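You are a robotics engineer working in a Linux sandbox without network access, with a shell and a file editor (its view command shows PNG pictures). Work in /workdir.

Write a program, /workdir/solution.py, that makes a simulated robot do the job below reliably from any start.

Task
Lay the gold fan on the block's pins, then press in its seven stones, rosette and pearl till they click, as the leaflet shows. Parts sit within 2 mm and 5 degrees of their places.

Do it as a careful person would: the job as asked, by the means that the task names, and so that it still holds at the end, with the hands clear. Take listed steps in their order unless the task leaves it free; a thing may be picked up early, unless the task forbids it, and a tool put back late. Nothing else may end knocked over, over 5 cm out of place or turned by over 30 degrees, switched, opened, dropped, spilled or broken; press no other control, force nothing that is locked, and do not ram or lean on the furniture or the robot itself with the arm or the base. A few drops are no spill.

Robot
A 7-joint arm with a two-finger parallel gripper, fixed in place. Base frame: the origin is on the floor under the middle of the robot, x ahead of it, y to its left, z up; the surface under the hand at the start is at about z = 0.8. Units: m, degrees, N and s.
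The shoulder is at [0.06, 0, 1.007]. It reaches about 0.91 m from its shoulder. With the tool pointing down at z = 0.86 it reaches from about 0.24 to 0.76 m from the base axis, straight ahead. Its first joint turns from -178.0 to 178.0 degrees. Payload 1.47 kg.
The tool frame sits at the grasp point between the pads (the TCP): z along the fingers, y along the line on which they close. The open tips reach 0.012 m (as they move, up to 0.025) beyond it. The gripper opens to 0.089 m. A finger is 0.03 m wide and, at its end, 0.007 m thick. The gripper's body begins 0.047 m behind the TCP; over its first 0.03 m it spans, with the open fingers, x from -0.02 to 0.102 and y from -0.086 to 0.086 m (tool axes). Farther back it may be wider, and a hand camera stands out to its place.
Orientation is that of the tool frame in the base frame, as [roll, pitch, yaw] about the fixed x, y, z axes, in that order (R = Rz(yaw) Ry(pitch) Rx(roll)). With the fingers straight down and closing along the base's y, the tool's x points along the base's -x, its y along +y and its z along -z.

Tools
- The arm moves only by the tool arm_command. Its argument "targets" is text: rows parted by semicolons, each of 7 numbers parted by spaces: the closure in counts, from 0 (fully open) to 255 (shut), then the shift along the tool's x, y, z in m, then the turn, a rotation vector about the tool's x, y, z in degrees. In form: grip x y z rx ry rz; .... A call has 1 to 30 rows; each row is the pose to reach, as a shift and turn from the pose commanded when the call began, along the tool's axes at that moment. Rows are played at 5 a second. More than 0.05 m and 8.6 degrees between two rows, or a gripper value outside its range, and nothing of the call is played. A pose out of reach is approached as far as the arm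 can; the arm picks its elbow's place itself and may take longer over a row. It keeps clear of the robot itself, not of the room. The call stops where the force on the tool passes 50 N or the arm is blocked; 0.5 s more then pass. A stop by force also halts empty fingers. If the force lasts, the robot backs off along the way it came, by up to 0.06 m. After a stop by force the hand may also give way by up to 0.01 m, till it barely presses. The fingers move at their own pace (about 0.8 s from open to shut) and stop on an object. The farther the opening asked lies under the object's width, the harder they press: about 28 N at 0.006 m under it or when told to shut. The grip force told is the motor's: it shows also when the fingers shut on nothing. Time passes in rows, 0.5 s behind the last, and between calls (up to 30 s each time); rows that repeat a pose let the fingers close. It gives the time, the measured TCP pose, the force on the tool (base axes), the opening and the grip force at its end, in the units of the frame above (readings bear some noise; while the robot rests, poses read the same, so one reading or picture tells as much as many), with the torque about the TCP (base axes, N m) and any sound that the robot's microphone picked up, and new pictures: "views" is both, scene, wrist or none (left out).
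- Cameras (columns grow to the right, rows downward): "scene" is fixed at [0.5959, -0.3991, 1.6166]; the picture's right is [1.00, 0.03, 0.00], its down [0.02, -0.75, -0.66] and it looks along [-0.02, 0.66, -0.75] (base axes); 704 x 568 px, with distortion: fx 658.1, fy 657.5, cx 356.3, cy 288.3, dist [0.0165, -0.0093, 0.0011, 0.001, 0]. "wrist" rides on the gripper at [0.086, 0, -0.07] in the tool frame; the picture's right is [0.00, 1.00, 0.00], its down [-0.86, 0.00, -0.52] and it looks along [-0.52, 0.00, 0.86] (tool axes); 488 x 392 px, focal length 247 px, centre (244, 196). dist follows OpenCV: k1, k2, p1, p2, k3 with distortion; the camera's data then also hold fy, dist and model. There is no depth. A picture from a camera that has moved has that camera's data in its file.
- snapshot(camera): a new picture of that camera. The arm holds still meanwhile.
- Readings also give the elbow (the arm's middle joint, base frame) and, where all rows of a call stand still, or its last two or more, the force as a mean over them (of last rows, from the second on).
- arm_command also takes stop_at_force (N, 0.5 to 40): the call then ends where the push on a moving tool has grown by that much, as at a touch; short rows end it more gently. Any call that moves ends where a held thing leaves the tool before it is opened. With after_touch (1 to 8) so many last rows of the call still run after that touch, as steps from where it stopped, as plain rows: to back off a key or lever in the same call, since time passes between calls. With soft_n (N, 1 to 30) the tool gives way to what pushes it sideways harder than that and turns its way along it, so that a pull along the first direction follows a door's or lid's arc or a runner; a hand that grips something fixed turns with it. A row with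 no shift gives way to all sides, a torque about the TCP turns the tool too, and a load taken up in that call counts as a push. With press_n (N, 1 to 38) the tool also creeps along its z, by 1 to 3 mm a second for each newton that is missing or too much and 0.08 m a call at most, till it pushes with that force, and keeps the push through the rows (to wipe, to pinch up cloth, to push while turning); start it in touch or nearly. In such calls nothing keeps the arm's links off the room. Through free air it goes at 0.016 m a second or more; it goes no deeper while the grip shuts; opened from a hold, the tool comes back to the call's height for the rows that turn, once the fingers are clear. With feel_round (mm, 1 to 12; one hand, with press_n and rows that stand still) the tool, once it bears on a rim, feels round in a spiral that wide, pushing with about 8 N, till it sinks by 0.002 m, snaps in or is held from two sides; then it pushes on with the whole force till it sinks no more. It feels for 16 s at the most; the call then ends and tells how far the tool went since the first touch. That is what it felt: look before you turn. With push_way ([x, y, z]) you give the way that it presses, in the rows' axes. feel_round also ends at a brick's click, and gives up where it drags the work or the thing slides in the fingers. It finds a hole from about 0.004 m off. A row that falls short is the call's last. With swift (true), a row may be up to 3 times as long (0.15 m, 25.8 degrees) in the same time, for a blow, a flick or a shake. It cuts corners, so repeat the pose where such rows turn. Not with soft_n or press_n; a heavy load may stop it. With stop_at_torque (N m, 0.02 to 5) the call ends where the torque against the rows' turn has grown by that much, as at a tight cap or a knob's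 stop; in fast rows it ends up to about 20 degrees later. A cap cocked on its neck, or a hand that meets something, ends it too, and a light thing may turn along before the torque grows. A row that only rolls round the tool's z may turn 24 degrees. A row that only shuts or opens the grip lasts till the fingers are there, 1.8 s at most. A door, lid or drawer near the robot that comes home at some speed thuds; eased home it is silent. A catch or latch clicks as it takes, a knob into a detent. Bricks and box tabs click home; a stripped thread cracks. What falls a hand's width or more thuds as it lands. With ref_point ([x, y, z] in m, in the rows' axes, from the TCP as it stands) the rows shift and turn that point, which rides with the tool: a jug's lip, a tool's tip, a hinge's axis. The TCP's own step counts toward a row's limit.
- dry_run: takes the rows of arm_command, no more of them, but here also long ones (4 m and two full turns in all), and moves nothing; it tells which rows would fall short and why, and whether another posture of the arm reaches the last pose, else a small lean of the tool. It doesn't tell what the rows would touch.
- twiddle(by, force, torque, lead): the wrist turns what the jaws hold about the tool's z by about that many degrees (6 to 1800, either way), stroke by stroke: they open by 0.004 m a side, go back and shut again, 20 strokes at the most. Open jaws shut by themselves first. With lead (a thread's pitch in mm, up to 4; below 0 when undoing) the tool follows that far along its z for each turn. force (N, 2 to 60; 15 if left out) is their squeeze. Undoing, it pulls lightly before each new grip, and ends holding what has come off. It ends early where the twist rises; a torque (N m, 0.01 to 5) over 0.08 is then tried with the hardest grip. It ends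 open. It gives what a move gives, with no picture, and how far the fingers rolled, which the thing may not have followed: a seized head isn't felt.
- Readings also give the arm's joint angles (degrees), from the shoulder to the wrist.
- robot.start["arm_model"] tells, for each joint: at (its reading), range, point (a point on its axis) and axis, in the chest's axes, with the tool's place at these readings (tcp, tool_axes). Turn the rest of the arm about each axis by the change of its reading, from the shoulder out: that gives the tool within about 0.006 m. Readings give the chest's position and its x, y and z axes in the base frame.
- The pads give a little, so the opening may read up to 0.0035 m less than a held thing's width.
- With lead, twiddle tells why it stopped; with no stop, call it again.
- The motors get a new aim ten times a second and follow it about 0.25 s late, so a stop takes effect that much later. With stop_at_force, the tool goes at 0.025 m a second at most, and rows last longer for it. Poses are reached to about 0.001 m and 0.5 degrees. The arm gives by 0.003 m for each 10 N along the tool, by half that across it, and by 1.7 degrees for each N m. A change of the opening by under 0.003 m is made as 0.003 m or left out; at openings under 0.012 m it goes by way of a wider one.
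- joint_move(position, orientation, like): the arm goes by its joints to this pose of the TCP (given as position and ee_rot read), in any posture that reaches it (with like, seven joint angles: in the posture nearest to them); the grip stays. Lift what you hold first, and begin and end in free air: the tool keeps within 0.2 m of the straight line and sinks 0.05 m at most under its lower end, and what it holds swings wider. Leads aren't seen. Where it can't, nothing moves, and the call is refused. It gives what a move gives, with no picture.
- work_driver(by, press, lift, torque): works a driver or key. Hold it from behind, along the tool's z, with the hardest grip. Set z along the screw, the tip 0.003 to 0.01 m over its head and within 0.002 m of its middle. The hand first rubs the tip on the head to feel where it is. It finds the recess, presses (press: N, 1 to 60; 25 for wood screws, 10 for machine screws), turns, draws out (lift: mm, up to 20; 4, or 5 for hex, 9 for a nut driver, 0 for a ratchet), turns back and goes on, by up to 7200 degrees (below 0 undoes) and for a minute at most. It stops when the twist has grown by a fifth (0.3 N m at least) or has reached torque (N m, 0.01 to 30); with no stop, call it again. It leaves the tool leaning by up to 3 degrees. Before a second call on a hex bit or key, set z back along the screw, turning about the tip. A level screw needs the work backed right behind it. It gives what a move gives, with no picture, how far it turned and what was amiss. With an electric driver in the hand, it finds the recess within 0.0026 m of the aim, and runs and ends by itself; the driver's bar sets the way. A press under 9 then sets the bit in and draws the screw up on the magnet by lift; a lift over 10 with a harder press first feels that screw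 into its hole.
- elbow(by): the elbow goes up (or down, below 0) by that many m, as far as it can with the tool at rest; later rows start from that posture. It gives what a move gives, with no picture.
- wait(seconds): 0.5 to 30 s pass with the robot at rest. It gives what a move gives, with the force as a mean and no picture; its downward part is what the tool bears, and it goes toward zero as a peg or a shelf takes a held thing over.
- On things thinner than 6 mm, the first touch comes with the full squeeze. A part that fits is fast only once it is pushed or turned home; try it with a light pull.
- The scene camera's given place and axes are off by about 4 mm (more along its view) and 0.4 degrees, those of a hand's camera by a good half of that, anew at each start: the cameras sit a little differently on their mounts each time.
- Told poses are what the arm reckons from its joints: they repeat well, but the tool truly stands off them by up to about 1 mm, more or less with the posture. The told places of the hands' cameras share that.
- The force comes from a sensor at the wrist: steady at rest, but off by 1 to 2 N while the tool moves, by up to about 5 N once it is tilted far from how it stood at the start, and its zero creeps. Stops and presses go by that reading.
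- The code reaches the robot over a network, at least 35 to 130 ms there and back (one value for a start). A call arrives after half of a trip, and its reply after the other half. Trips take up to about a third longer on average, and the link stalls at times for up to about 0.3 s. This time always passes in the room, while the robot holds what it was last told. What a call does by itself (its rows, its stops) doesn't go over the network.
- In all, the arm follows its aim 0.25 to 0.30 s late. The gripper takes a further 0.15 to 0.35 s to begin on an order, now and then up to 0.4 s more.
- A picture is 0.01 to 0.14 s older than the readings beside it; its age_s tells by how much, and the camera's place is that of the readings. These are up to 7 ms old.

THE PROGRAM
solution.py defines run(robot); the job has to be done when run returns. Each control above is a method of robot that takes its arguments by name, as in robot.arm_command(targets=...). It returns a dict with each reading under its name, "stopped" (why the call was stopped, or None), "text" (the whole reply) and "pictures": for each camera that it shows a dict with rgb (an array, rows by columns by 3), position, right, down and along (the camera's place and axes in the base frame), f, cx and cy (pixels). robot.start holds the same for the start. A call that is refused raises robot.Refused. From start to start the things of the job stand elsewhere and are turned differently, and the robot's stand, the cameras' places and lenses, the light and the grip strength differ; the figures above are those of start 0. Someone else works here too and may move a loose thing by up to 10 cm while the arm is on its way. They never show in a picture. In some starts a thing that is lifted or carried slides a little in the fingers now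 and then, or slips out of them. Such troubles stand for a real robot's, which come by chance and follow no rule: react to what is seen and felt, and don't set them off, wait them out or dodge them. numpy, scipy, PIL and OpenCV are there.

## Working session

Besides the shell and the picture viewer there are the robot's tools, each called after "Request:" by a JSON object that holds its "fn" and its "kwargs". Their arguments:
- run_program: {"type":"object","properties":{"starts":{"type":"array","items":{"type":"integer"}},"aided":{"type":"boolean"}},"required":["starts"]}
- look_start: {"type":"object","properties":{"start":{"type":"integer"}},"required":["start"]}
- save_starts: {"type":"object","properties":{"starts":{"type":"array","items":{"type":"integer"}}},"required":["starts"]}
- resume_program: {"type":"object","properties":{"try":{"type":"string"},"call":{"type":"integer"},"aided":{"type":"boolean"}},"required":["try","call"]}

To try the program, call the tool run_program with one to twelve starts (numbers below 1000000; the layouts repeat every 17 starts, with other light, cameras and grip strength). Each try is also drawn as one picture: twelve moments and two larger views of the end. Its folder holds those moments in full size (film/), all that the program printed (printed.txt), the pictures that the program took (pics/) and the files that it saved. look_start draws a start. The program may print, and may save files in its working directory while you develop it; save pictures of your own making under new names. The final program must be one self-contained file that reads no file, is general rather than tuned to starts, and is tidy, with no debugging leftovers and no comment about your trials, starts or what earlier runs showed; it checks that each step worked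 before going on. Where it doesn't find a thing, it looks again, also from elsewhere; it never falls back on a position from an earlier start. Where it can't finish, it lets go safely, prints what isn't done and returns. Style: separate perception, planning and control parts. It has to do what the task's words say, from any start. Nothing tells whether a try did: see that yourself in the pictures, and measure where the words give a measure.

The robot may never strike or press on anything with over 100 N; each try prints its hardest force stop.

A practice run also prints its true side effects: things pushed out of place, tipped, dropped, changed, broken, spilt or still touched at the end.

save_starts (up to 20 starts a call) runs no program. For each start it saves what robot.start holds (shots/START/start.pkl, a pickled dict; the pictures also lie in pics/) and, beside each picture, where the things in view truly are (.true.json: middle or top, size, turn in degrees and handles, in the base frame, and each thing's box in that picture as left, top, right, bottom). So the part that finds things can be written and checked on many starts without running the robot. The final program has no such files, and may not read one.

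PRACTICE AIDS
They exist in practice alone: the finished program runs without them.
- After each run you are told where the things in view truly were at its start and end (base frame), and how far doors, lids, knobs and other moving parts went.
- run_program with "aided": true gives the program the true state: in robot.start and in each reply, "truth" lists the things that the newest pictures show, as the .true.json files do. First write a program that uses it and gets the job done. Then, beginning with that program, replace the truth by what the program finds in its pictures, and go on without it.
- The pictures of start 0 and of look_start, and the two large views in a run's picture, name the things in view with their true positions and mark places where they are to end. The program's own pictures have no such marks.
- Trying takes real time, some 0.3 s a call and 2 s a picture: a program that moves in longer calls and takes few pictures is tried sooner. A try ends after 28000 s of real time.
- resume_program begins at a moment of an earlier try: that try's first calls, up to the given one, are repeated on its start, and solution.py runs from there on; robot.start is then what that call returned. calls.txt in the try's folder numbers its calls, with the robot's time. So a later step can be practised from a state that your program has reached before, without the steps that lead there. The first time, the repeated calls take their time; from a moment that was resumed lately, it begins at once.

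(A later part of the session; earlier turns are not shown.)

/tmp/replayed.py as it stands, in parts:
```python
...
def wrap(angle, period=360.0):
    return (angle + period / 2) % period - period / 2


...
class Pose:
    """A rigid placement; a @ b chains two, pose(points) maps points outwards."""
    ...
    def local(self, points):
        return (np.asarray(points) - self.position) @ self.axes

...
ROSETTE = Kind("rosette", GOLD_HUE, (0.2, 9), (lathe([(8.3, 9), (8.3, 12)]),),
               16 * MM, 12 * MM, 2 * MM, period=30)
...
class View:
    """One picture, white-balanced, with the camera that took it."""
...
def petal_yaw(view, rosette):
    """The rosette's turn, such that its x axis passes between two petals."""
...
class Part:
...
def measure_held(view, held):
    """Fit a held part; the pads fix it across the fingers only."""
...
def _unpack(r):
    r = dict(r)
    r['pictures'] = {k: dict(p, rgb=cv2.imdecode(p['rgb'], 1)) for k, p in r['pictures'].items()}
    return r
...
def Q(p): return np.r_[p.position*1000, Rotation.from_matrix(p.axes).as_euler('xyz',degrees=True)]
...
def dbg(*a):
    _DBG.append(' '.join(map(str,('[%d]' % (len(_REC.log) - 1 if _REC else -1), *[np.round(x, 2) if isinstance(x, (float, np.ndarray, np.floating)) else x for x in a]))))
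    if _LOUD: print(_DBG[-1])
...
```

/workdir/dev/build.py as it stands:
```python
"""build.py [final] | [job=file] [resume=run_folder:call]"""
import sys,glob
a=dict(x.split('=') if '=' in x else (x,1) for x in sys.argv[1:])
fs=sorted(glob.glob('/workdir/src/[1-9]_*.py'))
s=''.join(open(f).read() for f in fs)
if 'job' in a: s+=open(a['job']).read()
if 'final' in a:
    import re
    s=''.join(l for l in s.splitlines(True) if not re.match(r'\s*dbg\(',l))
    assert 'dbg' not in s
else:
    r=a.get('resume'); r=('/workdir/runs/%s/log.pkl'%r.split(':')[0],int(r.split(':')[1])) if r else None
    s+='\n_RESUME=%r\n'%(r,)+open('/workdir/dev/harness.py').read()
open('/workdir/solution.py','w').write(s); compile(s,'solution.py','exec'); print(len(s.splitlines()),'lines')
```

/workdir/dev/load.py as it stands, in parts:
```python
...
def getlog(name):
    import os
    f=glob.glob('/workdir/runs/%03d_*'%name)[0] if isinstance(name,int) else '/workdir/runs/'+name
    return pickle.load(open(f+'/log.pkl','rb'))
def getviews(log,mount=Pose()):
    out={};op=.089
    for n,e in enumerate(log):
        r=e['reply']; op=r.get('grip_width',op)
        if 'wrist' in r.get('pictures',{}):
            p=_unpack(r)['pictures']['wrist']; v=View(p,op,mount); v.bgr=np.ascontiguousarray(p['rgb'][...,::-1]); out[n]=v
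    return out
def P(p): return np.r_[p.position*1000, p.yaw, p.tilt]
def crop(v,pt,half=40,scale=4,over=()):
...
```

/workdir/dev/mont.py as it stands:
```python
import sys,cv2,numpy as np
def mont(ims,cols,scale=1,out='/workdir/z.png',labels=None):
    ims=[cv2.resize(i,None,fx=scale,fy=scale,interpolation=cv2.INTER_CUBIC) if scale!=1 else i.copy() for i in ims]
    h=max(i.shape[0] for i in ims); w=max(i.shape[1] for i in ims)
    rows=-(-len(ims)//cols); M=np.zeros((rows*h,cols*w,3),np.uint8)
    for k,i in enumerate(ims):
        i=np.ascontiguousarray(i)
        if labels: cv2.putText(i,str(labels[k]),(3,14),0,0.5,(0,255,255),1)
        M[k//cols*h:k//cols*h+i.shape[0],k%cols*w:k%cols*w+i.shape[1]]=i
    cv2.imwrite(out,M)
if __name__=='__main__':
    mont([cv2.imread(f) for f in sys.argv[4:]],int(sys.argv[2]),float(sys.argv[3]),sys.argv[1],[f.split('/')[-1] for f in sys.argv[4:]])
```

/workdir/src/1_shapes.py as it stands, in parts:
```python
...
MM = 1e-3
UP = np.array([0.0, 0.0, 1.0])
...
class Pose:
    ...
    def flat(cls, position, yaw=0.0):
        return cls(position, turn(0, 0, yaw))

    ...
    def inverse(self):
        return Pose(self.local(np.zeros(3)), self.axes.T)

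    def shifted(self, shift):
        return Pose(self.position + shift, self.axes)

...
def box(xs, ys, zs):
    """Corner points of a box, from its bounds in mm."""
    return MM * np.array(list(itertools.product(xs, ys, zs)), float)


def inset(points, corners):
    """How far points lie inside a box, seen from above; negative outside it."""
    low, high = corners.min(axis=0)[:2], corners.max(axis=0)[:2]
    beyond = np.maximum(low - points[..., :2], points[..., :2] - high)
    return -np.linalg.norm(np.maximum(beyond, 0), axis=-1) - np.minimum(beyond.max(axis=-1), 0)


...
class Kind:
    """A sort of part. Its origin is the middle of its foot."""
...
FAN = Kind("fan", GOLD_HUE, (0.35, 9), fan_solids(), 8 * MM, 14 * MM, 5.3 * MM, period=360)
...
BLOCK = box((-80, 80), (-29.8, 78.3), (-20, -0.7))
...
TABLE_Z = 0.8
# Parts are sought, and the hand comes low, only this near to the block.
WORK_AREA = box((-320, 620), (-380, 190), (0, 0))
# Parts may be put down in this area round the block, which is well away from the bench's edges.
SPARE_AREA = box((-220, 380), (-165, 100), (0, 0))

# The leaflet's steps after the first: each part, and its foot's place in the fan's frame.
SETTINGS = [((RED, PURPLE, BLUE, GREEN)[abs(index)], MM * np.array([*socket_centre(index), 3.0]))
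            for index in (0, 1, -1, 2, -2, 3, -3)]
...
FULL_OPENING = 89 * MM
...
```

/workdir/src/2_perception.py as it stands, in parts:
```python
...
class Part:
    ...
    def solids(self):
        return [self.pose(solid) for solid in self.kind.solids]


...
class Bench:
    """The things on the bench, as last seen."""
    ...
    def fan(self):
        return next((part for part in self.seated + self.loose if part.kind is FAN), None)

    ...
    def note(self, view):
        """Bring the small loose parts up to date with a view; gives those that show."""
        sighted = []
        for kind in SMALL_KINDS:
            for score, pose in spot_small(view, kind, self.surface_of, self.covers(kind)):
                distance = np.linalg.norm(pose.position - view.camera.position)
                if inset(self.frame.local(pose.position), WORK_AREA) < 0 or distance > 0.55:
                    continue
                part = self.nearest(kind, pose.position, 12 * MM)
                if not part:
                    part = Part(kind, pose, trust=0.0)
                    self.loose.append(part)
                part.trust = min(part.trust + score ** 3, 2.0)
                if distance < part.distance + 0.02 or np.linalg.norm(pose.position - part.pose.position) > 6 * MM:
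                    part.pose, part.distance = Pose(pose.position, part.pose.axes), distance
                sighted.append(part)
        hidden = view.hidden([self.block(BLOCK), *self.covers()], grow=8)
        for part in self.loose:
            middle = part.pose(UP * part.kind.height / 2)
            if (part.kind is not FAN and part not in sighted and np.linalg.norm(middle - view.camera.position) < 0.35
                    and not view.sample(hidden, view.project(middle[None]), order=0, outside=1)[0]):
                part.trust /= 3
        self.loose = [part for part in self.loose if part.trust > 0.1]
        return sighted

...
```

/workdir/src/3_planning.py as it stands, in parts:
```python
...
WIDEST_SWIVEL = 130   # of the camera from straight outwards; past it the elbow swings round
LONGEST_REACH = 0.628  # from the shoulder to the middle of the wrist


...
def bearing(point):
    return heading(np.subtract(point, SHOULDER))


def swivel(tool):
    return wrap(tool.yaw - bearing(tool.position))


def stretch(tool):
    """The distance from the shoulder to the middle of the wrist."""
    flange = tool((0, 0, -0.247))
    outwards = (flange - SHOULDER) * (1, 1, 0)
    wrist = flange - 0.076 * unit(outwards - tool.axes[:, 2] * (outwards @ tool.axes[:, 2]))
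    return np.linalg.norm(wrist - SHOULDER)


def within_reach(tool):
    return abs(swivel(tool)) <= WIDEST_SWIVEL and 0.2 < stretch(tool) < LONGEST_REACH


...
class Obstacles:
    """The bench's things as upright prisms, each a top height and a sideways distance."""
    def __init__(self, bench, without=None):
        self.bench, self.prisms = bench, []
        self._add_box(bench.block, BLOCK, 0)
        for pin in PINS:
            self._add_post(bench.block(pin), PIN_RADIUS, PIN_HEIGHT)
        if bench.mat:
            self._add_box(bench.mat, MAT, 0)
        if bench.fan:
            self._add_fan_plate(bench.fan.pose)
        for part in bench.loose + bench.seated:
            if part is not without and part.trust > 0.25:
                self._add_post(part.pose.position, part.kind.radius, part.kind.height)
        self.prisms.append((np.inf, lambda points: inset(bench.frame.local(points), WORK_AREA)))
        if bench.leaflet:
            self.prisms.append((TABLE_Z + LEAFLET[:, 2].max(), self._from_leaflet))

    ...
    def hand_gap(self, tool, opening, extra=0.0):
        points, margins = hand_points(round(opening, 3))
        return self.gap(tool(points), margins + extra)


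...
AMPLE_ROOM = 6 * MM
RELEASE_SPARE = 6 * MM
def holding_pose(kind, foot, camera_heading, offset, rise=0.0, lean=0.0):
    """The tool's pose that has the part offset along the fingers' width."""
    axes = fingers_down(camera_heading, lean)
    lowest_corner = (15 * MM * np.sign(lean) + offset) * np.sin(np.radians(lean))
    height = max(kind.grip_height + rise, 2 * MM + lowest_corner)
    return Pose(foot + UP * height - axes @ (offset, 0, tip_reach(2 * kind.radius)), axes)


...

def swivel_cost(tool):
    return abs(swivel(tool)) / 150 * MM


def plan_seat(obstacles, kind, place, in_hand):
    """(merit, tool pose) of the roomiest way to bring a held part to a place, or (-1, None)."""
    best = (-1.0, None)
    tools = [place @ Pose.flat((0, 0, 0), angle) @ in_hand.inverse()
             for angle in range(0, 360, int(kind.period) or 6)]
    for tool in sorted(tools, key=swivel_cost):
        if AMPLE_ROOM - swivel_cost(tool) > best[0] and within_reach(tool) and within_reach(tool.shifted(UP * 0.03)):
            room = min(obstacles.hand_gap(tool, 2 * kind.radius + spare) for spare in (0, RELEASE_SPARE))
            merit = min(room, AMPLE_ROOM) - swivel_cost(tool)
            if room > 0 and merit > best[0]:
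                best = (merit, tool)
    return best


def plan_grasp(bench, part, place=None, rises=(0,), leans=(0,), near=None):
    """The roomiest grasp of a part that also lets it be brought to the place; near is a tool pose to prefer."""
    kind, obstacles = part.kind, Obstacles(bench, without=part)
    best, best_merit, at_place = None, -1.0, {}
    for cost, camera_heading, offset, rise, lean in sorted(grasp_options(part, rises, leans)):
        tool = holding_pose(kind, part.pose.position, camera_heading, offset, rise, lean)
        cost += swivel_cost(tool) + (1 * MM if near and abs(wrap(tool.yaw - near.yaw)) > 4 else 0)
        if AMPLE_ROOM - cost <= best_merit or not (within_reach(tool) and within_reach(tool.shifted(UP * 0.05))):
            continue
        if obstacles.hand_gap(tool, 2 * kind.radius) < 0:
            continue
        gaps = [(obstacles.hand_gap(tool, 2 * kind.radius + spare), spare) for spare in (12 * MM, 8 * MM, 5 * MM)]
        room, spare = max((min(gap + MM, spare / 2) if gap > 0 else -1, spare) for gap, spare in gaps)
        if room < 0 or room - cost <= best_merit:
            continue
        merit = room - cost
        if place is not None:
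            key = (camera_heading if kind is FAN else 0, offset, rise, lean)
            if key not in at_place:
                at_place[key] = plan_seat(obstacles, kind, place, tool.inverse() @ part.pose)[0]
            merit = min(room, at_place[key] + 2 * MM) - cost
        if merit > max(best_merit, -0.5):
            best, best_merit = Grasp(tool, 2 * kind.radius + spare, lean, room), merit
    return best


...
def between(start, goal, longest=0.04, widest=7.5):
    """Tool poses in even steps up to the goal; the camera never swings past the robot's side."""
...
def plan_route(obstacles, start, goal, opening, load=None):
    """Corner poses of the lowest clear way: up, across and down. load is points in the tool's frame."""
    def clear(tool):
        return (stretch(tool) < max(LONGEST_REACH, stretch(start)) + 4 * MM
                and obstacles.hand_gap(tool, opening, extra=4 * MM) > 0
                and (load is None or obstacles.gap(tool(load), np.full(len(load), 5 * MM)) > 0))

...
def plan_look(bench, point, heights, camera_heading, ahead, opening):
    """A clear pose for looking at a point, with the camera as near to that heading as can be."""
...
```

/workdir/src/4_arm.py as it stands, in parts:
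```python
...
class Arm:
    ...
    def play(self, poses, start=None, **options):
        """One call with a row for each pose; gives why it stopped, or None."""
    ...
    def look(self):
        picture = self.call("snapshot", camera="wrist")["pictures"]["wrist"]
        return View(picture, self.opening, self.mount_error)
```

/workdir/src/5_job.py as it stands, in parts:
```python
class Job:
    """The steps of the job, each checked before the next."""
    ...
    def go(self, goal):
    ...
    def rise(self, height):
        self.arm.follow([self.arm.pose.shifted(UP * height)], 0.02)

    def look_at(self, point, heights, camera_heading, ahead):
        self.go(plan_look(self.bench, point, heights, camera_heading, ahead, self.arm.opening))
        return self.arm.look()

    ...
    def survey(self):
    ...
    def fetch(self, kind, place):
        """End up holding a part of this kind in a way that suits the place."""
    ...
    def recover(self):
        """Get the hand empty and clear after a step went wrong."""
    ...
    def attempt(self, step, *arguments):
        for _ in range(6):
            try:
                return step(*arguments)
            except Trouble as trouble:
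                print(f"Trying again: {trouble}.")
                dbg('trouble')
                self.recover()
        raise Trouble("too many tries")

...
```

```bash
cd /workdir; cat > /tmp/a.py <<'EOF'
exec(open('/workdir/dev/load.py').read())
log=getlog('018_start18')
m=log[0]['reply']['arm_model']; 
print(json.dumps(m,default=lambda x:np.round(x,4).tolist())[:1800])
def pose(r): return Pose(r['position'],Rotation.from_euler('xyz',r['ee_rot'],degrees=True).as_matrix())
print([k for k in log[1]['reply']])
for n in (8,9): 
    r=log[n]['reply']; print(P(pose(r)),stretch(pose(r)),r.get('joint angles') or r.get('joint_angles') or r.get('joints'))
for run in ('019_start21','019_start18','019_start30'):
    log=getlog(run)
    L=[(stretch(pose(e['reply'])),n) for n,e in enumerate(log) if 'position' in e['reply']]
    s,n=max(L); r=log[n]['reply']; print(run,s,n,P(pose(r)),[r[k] for k in r if 'joint' in k])
EOF
python3 /tmp/a.py
```

```text
{"at": [78.33, -45.9, -42.64, 119.21, -29.36, 96.92, -138.38], "range": [[-175.0, 175.0], [-116.0, 118.0], [-175.0, 175.0], [-3.0, 181.0], [-175.0, 175.0], [-95.0, 178.0], [-175.0, 175.0]], "point": [[0.06, 0.0, 0.0], [0.06, 0.0, 0.0], [0.0174, -0.2061, 0.2039], [0.0577, -0.1869, 0.2316], [0.3304, 0.0057, 0.3403], [0.3304, 0.0057, 0.3403], [0.3872, 0.0564, 0.2434]], "axis": [[0.0, 0.0, 1.0], [-0.9793, 0.2022, 0.0], [-0.1452, -0.7033, 0.6959], [-0.6251, 0.6104, 0.4865], [0.7403, 0.6612, 0.1215], [-0.6661, 0.7459, -0.0002], [0.0009, 0.0005, -1.0]], "slides": [false, false, false, false, false, false, false], "tcp": [0.3873, 0.0565, 0.0936], "tool_axes": [[-1.0, -0.0026, -0.0009], [-0.0026, 1.0, 0.0005], [0.0009, 0.0005, -1.0]]}
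['stopped', 'text', 'time', 'position', 'ee_rot', 'wrist_force', 'ft_torque', 'grip_width', 'gripper_force', 'joint angles', 'elbow', 'chest position', 'chest axes', 'pictures']
[ 471.2   524.9  1029.4   154.6     0.28] 0.6486354922161657 [47.8, 55.7, 18.6, 23.2, -15.4, 102.0, -99.4]
[ 470.3   524.1  1031.9   154.6     0.28] 0.648600697393662 [48.2, 56.4, 18.4, 21.2, -15.4, 103.1, -99.6]
019_start21 0.6262183436626811 119 [465.6 559.8 873.    9.1   0.2] [[57.9, 53.2, -7.8, 53.3, 6.6, 74.0, 42.2], [140.0, -230.0]]
019_start18 0.634676729046573 6 [ 681.9  193.5 1029.   129.4    0.1] [[10.1, 42.5, 15.4, 46.7, -10.3, 91.7, -108.1], [300.0, -70.0]]
019_start30 0.621218057588872 16 [430.9  565.   919.2  -10.9    0.14] [[66.3, 47.9, -18.3, 56.4, 13.9, 77.7, 61.7], [120.0, -250.0]]
```

```bash
cd /workdir; cat > /tmp/a.py <<'EOF'
exec(open('/workdir/dev/load.py').read())
log=getlog('019_start18')
def pose(r): return Pose(r['position'],Rotation.from_euler('xyz',r['ee_rot'],degrees=True).as_matrix())
for n in range(199,219):
    r=log[n]['reply']
    if 'position' in r: print(n,log[n]['name'],Q(pose(r)),round(r['grip_width']*1000,1),r['wrist_force'],r['ft_torque'],r.get('heard'))
V=getviews(log,Pose((0,0,.002)))
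print(list(V))
ims=[]
for n in [k for k in V if 197<=k]:
    v=V[n]
    pt=np.array([.712,.163,.81]) if n<205 else np.array([.528,.442,.835])
    ims.append(crop(v,pt,50,3))
mont(ims,4,1,[str(k) for k in V if 197<=k])
EOF
python3 /tmp/a.py
```

```text
200 arm_command [711.3 163.4 844.7 180.    0.    0.3] 43.5 [0.0, -0.2, 0.3] [0.02, 0.01, 0.0] None
201 arm_command [711.5 163.7 830.  180.    0.    0.3] 43.5 [-0.1, -0.2, 0.7] [0.02, -0.01, -0.01] None
202 arm_command [711.6 163.6 830.3 180.    0.    0.3] 32.0 [0.0, -0.3, 0.9] [-0.01, -0.01, -0.01] None
204 arm_command [711.8 163.8 841.4 180.   -0.1   0.3] 32.0 [0.2, -0.2, 0.1] [0.02, 0.04, 0.0] None
205 arm_command [472.1 389.1 870.8 180.    0.   44.6] 31.5 [-0.4, -0.2, -0.1] [0.04, -0.05, -0.01] None
206 arm_command [525.7 443.1 871.4 180.   -0.1  44.6] 31.5 [0.1, -0.3, 0.0] [0.03, 0.03, 0.0] None
207 arm_command [525.4 442.7 870.5 180.   -0.1  44.6] 31.5 [0.2, -0.3, -0.3] [0.04, 0.03, 0.0] None
209 arm_command [526.2 443.9 864.1 180.   -0.1  44.6] 31.5 [0.1, -0.2, 0.0] [0.01, 0.01, 0.0] None
210 arm_command [526.1 443.2 855.9 180.   -0.1  44.6] 31.5 [-0.3, -0.6, 1.4] [0.04, 0.0, -0.01] None
211 arm_command [526.1 443.2 855.9 180.   -0.1  44.6] 37.2 [0.1, -0.4, 0.7] [0.05, 0.02, 0.0] None
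212 arm_command [526.3 443.7 872.6 180.   -0.1  44.6] 37.2 [0.3, -0.4, 0.3] [0.06, 0.06, 0.0] None
213 arm_command [526.1 443.7 871.4 180.   -0.1  44.6] 0.0 [0.2, -0.4, 0.3] [0.05, 0.04, 0.0] None
214 arm_command [526.  443.5 870.4 180.   -0.1  44.6] 0.0 [0.1, -0.1, 0.3] [0.0, 0.02, 0.0] None
215 arm_command [526.3 443.8 866.2 180.   -0.1  44.6] 0.0 [0.0, -0.2, 0.9] [-0.01, 0.04, 0.0] None
216 arm_command [525.3 443.1 865.1 179.8  -0.6  44.6] 0.0 [-1.5, -1.7, 3.5] [-0.04, 0.05, 0.01] snap
217 arm_command [ 526.7  443.5  884.4 -179.9   -0.1   44.6] 0.0 [0.2, -0.5, 0.1] [0.06, 0.02, 0.0] None
218 arm_command [526.7 443.5 884.3 180.   -0.1  44.6] 26.0 [0.1, -0.4, 0.2] [0.05, 0.01, 0.0] None
[0, 3, 5, 7, 9, 11, 13, 15, 18, 20, 24, 28, 33, 36, 38, 42, 47, 56, 58, 62, 70, 72, 76, 81, 90, 92, 96, 101, 109, 111, 115, 119, 127, 129, 133, 137, 145, 147, 151, 156, 164, 166, 170, 175, 183, 185, 189, 197, 199, 203, 208, 220, 222, 226, 230]Traceback (most recent call last):
  File "/tmp/a.py", line 14, in <module>
    mont(ims,4,1,[str(k) for k in V if 197<=k])
    ~~~~^^^^^^^^^^^^^^^^^^^^^^^^^^^^^^^^^^^^^^^
  File "/workdir/dev/mont.py", line 10, in mont
    cv2.imwrite(out,M)
    ~~~~~~~~~~~^^^^^^^
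cv2.error: OpenCV(4.12.0) :-1: error: (-5:Bad argument) in function 'imwrite'
> Overload resolution failed:
>  - Expected 'filename' to be a str or path-like object
>  - Expected 'filename' to be a str or path-like object
```

View /workdir/z.png

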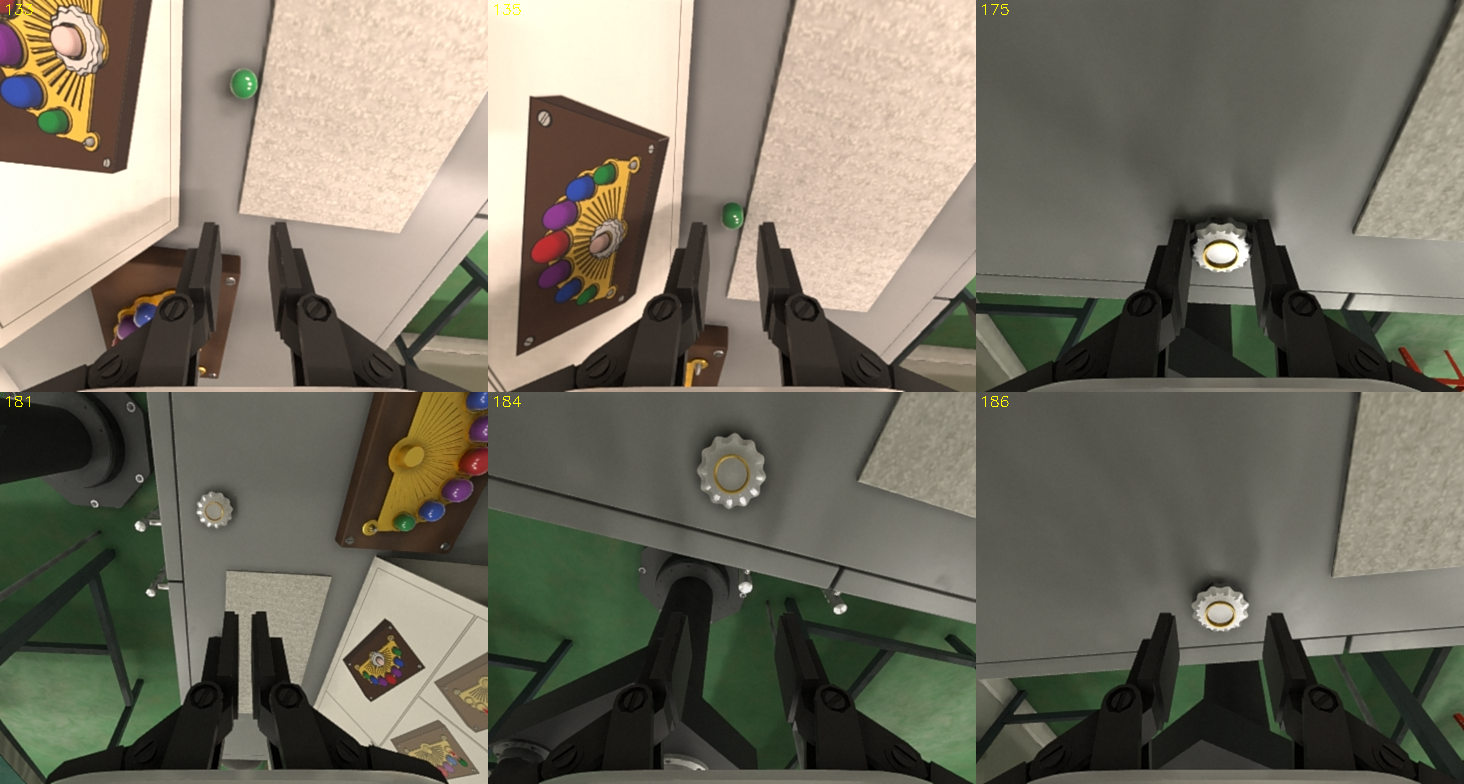

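```bash
cd /workdir; cat dev/mont.py; sed -i 's/^mont(ims,4,1,\[str(k) for k in V if 197<=k\])/mont(ims,cols=4,scale=1,labels=[str(k) for k in V if 197<=k])/; s/^    if .position. in r: print.*/    pass/' /tmp/a.py; python3 /tmp/a.py
```

```text
import sys,cv2,numpy as np
def mont(ims,cols,scale=1,out='/workdir/z.png',labels=None):
    ims=[cv2.resize(i,None,fx=scale,fy=scale,interpolation=cv2.INTER_CUBIC) if scale!=1 else i.copy() for i in ims]
    h=max(i.shape[0] for i in ims); w=max(i.shape[1] for i in ims)
    rows=-(-len(ims)//cols); M=np.zeros((rows*h,cols*w,3),np.uint8)
    for k,i in enumerate(ims):
        i=np.ascontiguousarray(i)
        if labels: cv2.putText(i,str(labels[k]),(3,14),0,0.5,(0,255,255),1)
        M[k//cols*h:k//cols*h+i.shape[0],k%cols*w:k%cols*w+i.shape[1]]=i
    cv2.imwrite(out,M)
if __name__=='__main__':
    mont([cv2.imread(f) for f in sys.argv[4:]],int(sys.argv[2]),float(sys.argv[3]),sys.argv[1],[f.split('/')[-1] for f in sys.argv[4:]])
[0, 3, 5, 7, 9, 11, 13, 15, 18, 20, 24, 28, 33, 36, 38, 42, 47, 56, 58, 62, 70, 72, 76, 81, 90, 92, 96, 101, 109, 111, 115, 119, 127, 129, 133, 137, 145, 147, 151, 156, 164, 166, 170, 175, 183, 185, 189, 197, 199, 203, 208, 220, 222, 226, 230]
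```

View /workdir/z.png

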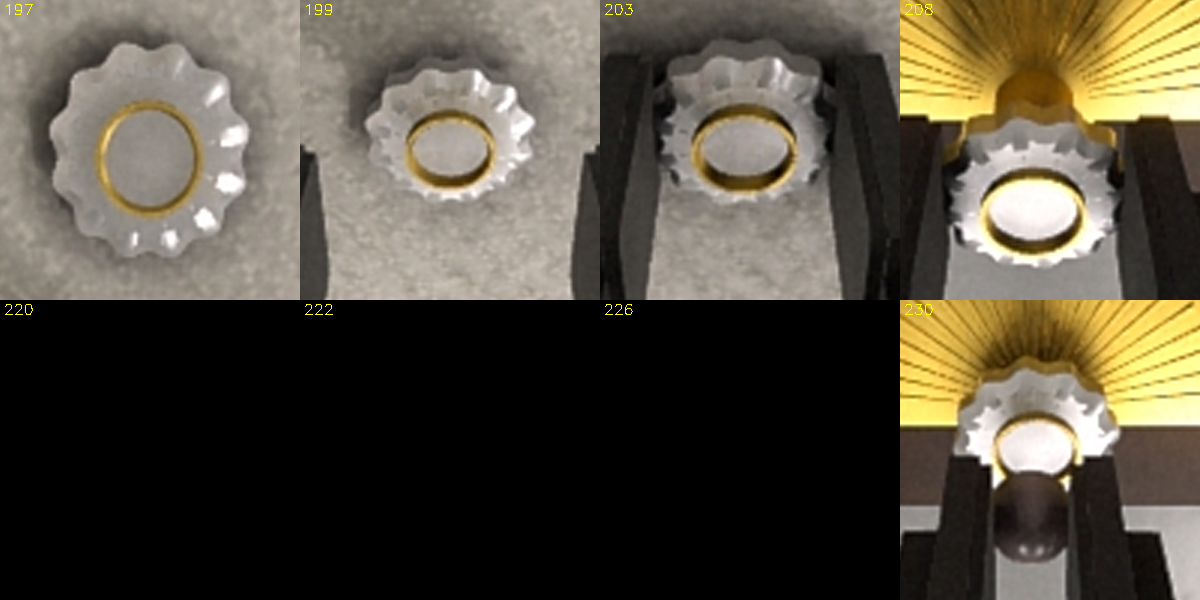

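```bash
cd /workdir; cat > /tmp/a.py <<'EOF'
exec(open('/workdir/dev/load.py').read())
import re,os
ims=[];labs=[]
for run in sorted(glob.glob('/workdir/runs/01[789]_*')):
    d=open(run+'/dbg.txt').read().splitlines()
    idx=[i for i,l in enumerate(d) if '] rosette' in l]
    if not idx: continue
    n0=int(re.match(r'\[(\d+)',d[idx[-1]]).group(1))
    h=[l for l in d[idx[-1]:] if 'held' in l][0]; n1=int(re.match(r'\[(\d+)',h).group(1))
    log=getlog(os.path.basename(run))
    print(run[-11:],[round(e['reply']['grip_width']*1000,1) for e in log[n0+3:n1+3] if 'grip_width' in e['reply']], d[idx[-1]][-50:-12])
    V=getviews(log[:n1+1],Pose((0,0,.002))); v=V[n1]
    ims.append(crop(v,v.tool((0,0,.02)),34,4)); labs.append(run[-2:])
mont(ims,cols=5,scale=1,labels=labs)
EOF
python3 /tmp/a.py
```

```text
017_start17 [32.1, 32.1, 32.1, 32.1, 32.1, 32.1, 32.1] 3 804.77   0.     0.   -14.23] 0.68 93
018_start19 [32.0, 32.0, 32.0, 32.0, 32.0, 32.0] 4 801.27   0.     0.     9.41] 0.63 86
018_start20 [32.0, 32.0, 32.0, 32.0, 32.0, 32.0] 2 804.81   0.     0.     6.86] 0.63 85
018_start22 [32.0, 32.0, 32.0, 32.0, 32.0, 32.0, 32.0] 1 804.8    0.     0.    -5.08] 0.65 91
018_start23 [32.1, 32.1, 32.1, 32.1, 32.1, 32.1] 5 801.22   0.     0.    -0.66] 0.63 85
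019_start18 [32.0, 32.0, 31.5, 31.5, 31.5, 31.5, 31.5] 83 803.91   0.     0.     0.52] 0.6 80
019_start21 [32.0, 32.0, 32.0, 32.0, 32.0, 32.0] 5 801.18   0.     0.     2.73] 0.68 95
019_start24 [32.0, 32.0, 32.0, 32.0, 32.0, 32.0] 1 804.36   0.     0.     9.9 ] 0.69 91
019_start25 [31.9, 31.9, 31.9, 31.9, 31.9, 31.9, 31.9]   804.33   0.     0.     3.43] 0.63 90
019_start26 [32.0, 32.0, 32.0, 32.0, 32.0, 32.0, 32.0] 8 804.23   0.     0.    -8.42] 0.64 93
019_start27 [32.0, 32.0, 32.0, 32.0, 32.0, 32.0] 8 804.45   0.     0.    11.31] 0.66 91
019_start28 [32.0, 32.0, 32.0, 32.0, 32.0, 32.0] 2 801.45   0.     0.    13.66] 0.64 87
019_start29 [31.9, 31.9, 31.9, 31.9, 31.9, 31.9, 31.9] 4 801.19   0.     0.    12.16] 0.67 95
019_start31 [32.1, 32.1, 32.1, 32.1, 32.1, 32.1]   804.27   0.     0.    -2.02] 0.67 89
019_start32 [31.9, 31.9, 31.9, 31.9, 31.9, 31.9] 9 801.82   0.     0.    -2.56] 0.65 96
019_start33 [32.0, 32.0, 32.0, 32.0, 32.0, 32.0] 8 804.26   0.     0.     3.42] 0.62 85
```

View /workdir/z.png

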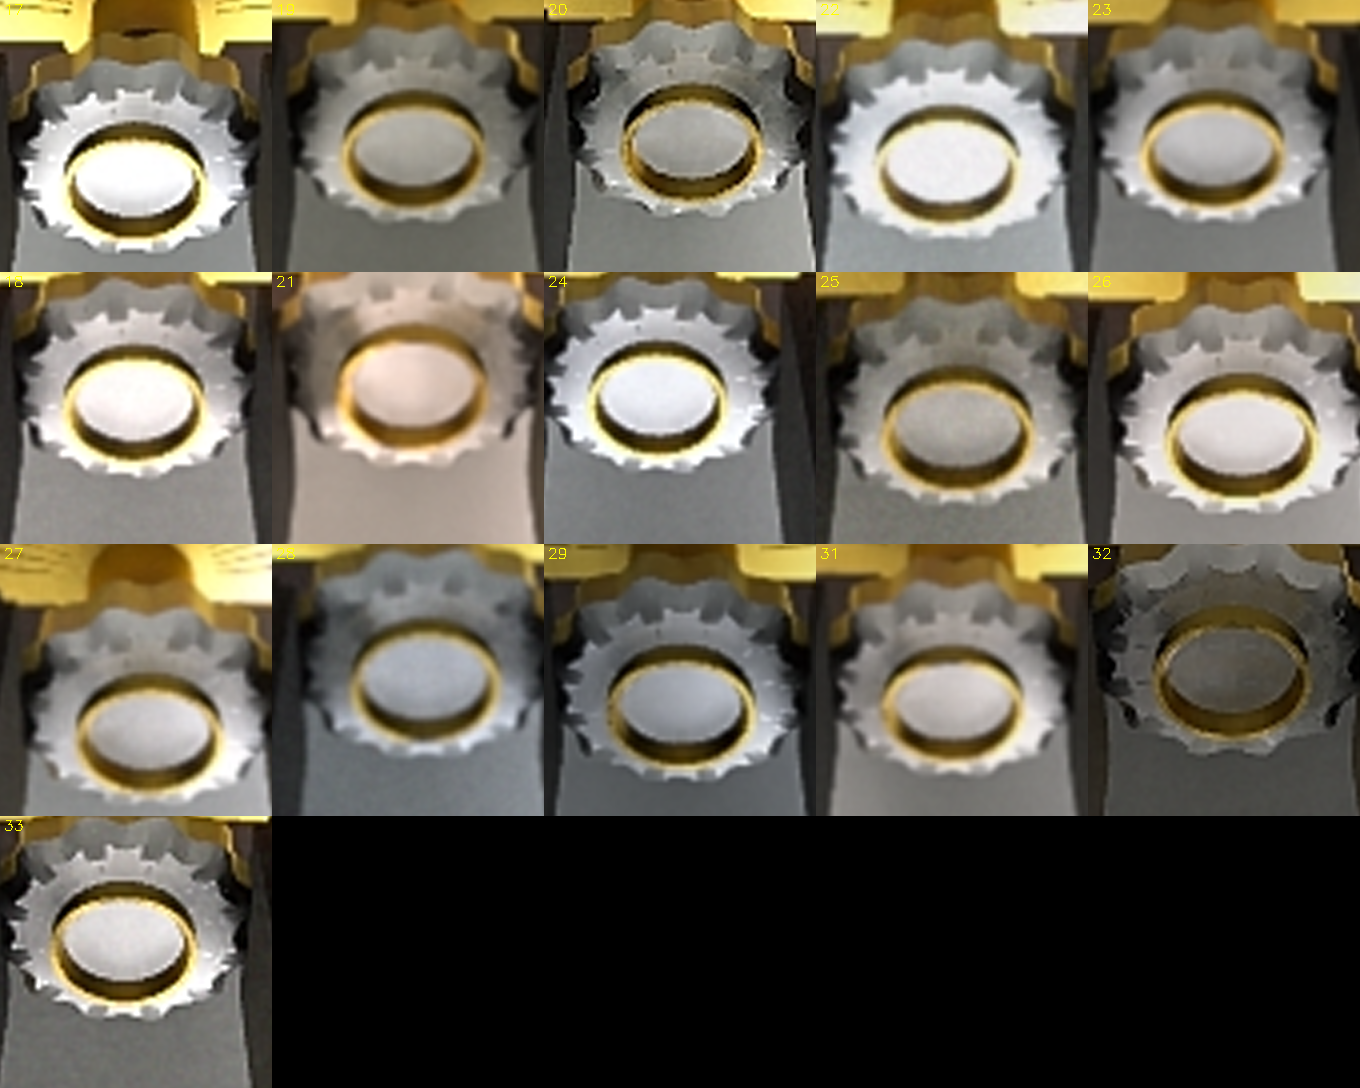

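```bash
cd /workdir; cat > /tmp/a.py <<'EOF'
exec(open('/workdir/dev/load.py').read())
import re,os
def getmount(d):
    m=[l for l in d if '] mount' in l][-1]
    return Pose(np.array(re.search(r'mount \[([^\]]*)\]',m).group(1).split(),float)/1000)
data=[]
for run in sorted(glob.glob('/workdir/runs/01[789]_*')):
    d=open(run+'/dbg.txt').read().splitlines()
    idx=[i for i,l in enumerate(d) if '] rosette' in l]
    if not idx: continue
    h=[l for l in d[idx[-1]:] if 'held' in l][0]; n1=int(re.match(r'\[(\d+)',h).group(1))
    log=getlog(os.path.basename(run))
    p=_unpack(log[n1]['reply'])['pictures']['wrist']
    v=View(p,.032,getmount(d))
    fit=measure_held(v,Part(ROSETTE,Pose((0,0,.0267),np.diag([1.,-1,-1]))))
    print(run[-11:],v.tool.local(fit.pose.position)*1000,round(fit.support,2),round(wrap(petal_yaw(v,fit.pose)-v.tool.yaw,30),1))
EOF
python3 /tmp/a.py
```

```text
017_start17 [-1.49 -0.06 25.86] 0.57 -0.5
018_start19 [ 0.47 -0.29 26.84] 0.69 -0.6
018_start20 [-1.18 -0.17 26.09] 0.49 0.4
018_start22 [-0.3  -0.27 26.44] 0.93 -0.2
018_start23 [-0.36  0.01 26.52] 0.85 0.2
019_start18 [-0.41 -0.16 26.44] 0.79 -5.0
019_start21 [ 4.4   0.14 27.94] 0.46 -12.2
019_start24 [-1.38 -0.03 26.27] 0.77 -1.2
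019_start25 [-0.65  0.22 26.36] 0.81 -1.0
019_start26 [-0.52  0.28 26.21] 0.66 -0.8
019_start27 [-1.05  0.13 25.98] 0.8 -0.8
019_start28 [ 2.41  0.09 27.15] 0.6 -0.7
019_start29 [-1.96 -0.07 25.72] 0.7 -0.4
019_start31 [-0.92  0.06 26.1 ] 0.79 -1.1
019_start32 [ 3.27 -0.25 27.86] 0.46 -11.8
019_start33 [ 0.71  0.11 26.76] 0.53 -0.7
```

```bash
cd /workdir; cat > /tmp/a.py <<'EOF'
exec(open('/workdir/dev/load.py').read())
log=getlog('019_start28')
V=getviews(log)
ks=[k for k in V if 163<=k<=197]
mont([V[k].bgr for k in ks],cols=4,scale=.8,labels=ks)
EOF
python3 /tmp/a.py; sed -n '/^\[15/,$p' runs/019_start28/dbg.txt | cut -c1-250| head -8
```

```text
[15] block [454.54 511.88 820.   134.97   0.  ] 0.87 429
[15] leaflet [325.45  19.43 -20.  ] mat [249.6  -82.55 -17.  ] [('fan', 1.0), ('red', 2.0), ('pur', 1.1), ('gre', 1.2), ('pea', 1.9), ('pur', 1.4), ('blu', 1.3), ('blu', 1.3), ('gre', 0.9)]
[21] fan [276.85 452.59 800.22  -0.12   0.05 -75.09] 0.98 477 level 800.0
[21] grasp [276.85 452.59 830.6  104.91   0.  ] 28.0 6.0 [ 0.   0.  30.6]
[27] trouble
[36] fan [300.21 454.26 800.33  -0.48   0.08 -69.76] 0.97 472 level 800.0
[36] grasp [300.21 454.26 830.6  110.24   0.  ] 28.0 6.0 [ 0.   0.  30.6]
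[44] held [-0.67  0.   30.81] -> [-0.39 -0.49 32.46] 1.56 0.95 132
```

View /workdir/z.png

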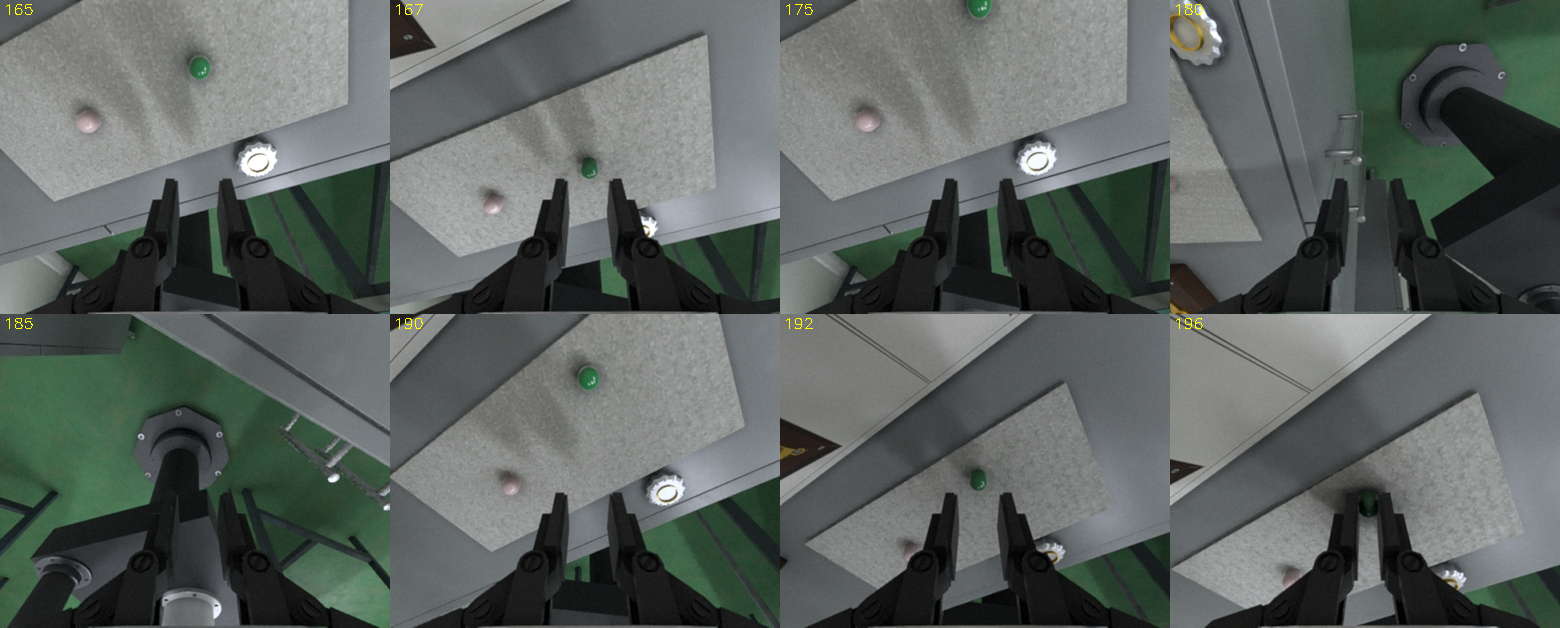

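```bash
cd /workdir; python3 - <<'EOF'
p='src/1_shapes.py'; s=open(p).read()
s=s.replace('''# Parts are sought, and the hand comes low, only this near to the block.
WORK_AREA = box((-320, 620), (-380, 190), (0, 0))
# Parts may be put down in this area round the block, which is well away from the bench's edges.
SPARE_AREA = box((-220, 380), (-165, 100), (0, 0))
''','''# Round the block, which is screwed to the bench: where the hand has room, where parts
# are sought, and where they may be put down well away from the edges.
HAND_AREA = box((-320, 620), (-380, 190), (0, 0))
BENCH_AREA = box((-340, 620), (-220, 220), (0, 0))
SPARE_AREA = box((-220, 380), (-165, 100), (0, 0))
''')
open(p,'w').write(s)
p='src/2_perception.py'; s=open(p).read()
s=s.replace('WORK_AREA','BENCH_AREA')
open(p,'w').write(s)
p='src/3_planning.py'; s=open(p).read()
s=s.replace('WORK_AREA','HAND_AREA')
s=s.replace('''LONGEST_REACH = 0.628  # from the shoulder to the middle of the wrist
''','''EASY_REACH, LONGEST_REACH = 0.628, 0.645   # from the shoulder to the middle of the wrist
''')
s=s.replace('''def within_reach(tool):
    return abs(swivel(tool)) <= WIDEST_SWIVEL and 0.2 < stretch(tool) < LONGEST_REACH
''','''def within_reach(tool, longest=EASY_REACH):
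    return abs(swivel(tool)) <= WIDEST_SWIVEL and 0.2 < stretch(tool) < longest
''')
s=s.replace('''def swivel_cost(tool):
    return abs(swivel(tool)) / 150 * MM
''','''def posture_cost(tool):
    return abs(swivel(tool)) / 150 * MM + max(stretch(tool) - EASY_REACH, 0) / 3
''')
s=s.replace('swivel_cost','posture_cost')
old=s[s.index('def plan_seat'):s.index('def plan_grasp')]
new='''def plan_seat(obstacles, kind, place, in_hand, leeway=0.0):
    """(merit, tool pose) of the roomiest way to bring a held part to a place, or (-1, None).

    leeway is kept spare for a part that comes to sit differently in the fingers.
    """
    best = (-1.0, None)
    tools = [place @ Pose.flat((0, 0, 0), angle) @ in_hand.inverse()
             for angle in range(0, 360, int(kind.period) or 6)]
    for cost, tool in sorted(((posture_cost(tool), tool) for tool in tools), key=lambda pair: pair[0]):
        if AMPLE_ROOM - cost > best[0] and within_reach(tool.shifted(UP * 0.02), LONGEST_REACH - leeway):
            room = min(obstacles.hand_gap(tool, 2 * kind.radius + spare) for spare in (0, RELEASE_SPARE))
            merit = min(room, AMPLE_ROOM) - cost
            if room > leeway / 4 - 0.7 * MM and merit > best[0]:
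                best = (merit, tool)
    return best


'''
s=s.replace(old,new)
s=s.replace("plan_seat(obstacles, kind, place, tool.inverse() @ part.pose)[0]","plan_seat(obstacles, kind, place, tool.inverse() @ part.pose, 3 * MM)[0]")
s=s.replace("stretch(tool) < max(LONGEST_REACH, stretch(start)) + 4 * MM","stretch(tool) < max(LONGEST_REACH, stretch(start)) + 2 * MM")
open(p,'w').write(s)
p='src/5_job.py'; s=open(p).read()
s=s.replace("for _ in range(6):\n            try","for _ in range(10):\n            try")
open(p,'w').write(s)
EOF
cat > dev/job6.py <<'EOF'

def run(robot):
    import random, pickle
    job = Job(robot); arm = job.arm
    job.survey(); job.attempt(job.lay_fan); bench = job.bench
    rnd = random.Random(int(arm.pose.position[0]*1e6)); out=[]
    used=[]
    for kind, spot in SETTINGS:
        try:
            place = bench.fan.pose @ Pose(spot)
            job.fetch(kind, place)
            tool = plan_seat(Obstacles(bench), kind, place, job.held.pose)[1].shifted(UP*.016)
            load = np.vstack(job.held.solids())[::5]
            route = plan_route(Obstacles(bench), arm.pose, tool, arm.opening, load)
            rows,last=[],arm.pose
            for c in route: rows+=between(last,c,.025)+[c]; last=c
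            k=rnd.randrange(3,len(rows)-1)
            if k>20: arm.play(rows[:k-20]); rows=rows[k-20:]; k=20
            st=arm.pose.inverse(); txt=[]
            op=int(255*(1-(arm.opening+.012)/FULL_OPENING))
            for i,p in enumerate(rows[:k+3]):
                step=st@p; txt.append(' '.join([str(255 if i<k else op)]+['%.5f'%x for x in (*step.position,*Rotation.from_matrix(step.axes).as_rotvec(degrees=True))]))
            arm.reading=robot.arm_command(targets='; '.join(txt)); arm.closure=op
            at=arm.pose(job.held.pose.position); job.held=None
            job.rise(.03); robot.wait(seconds=2)
            job.go(plan_look(bench, np.r_[at[:2],.8], (.24,.2,.17), bearing(at)+60, .05, arm.opening))
            r=robot.snapshot(camera='wrist')
            T=[t for t in r['truth'] if t['name']==kind.name] if isinstance(r['truth'],list) else [t for t in r['truth']['things'] if t['name']==kind.name]
            t=min(T,key=lambda t:np.linalg.norm(np.array(t['centre'])[:2]-at[:2]))
            c=np.array(t['centre'])
            print(kind.name,k,len(rows),'at',np.round(at*1000),'->',t['centre'],'tilt',t['tilt'],'z',t['foot_top_z'],'on block',round(inset(bench.block.local(c),BLOCK)*1000))
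            foot=np.r_[c[:2],t['foot_top_z'][0]]
            bench.loose.append(Part(FAN if 0 else Kind('x',0,(0,0),kind.solids,kind.radius+.002,kind.height+.003,0),Pose(foot),2.0))
            h=bearing(c)+rnd.uniform(-60,60)
            n=[]
            job.look_at(foot,(.14,.18),h,.015); n.append(len(robot.log)-1)
            job.go(holding_pose(kind,foot,h,0).shifted(UP*.027)); arm.look(); n.append(len(robot.log)-1)
            out.append((kind.name,t,n))
            bench.note=lambda v,note=Bench.note,o=out: (lambda s:(setattr(bench,'loose',[p for p in bench.loose if p.kind.name=='x' or all(np.linalg.norm(p.pose.position[:2]-np.array(q[1]['centre'])[:2])>.015 for q in o)]),s)[1])(note(bench,v))
        except Exception as e:
            print('skip',kind.name,repr(e)); job.recover()
    pickle.dump((out,arm.mount_error.position,arm.mount_error.axes,bench.fan.pose.position,bench.fan.pose.axes),open('drops.pkl','wb'))
EOF
sed -i "s/if (part.kind is not FAN and part not in sighted/if (part.kind in SMALL_KINDS and part not in sighted/" src/2_perception.py
python3 dev/build.py job=dev/job6.py
```

```text
1554 lines
```

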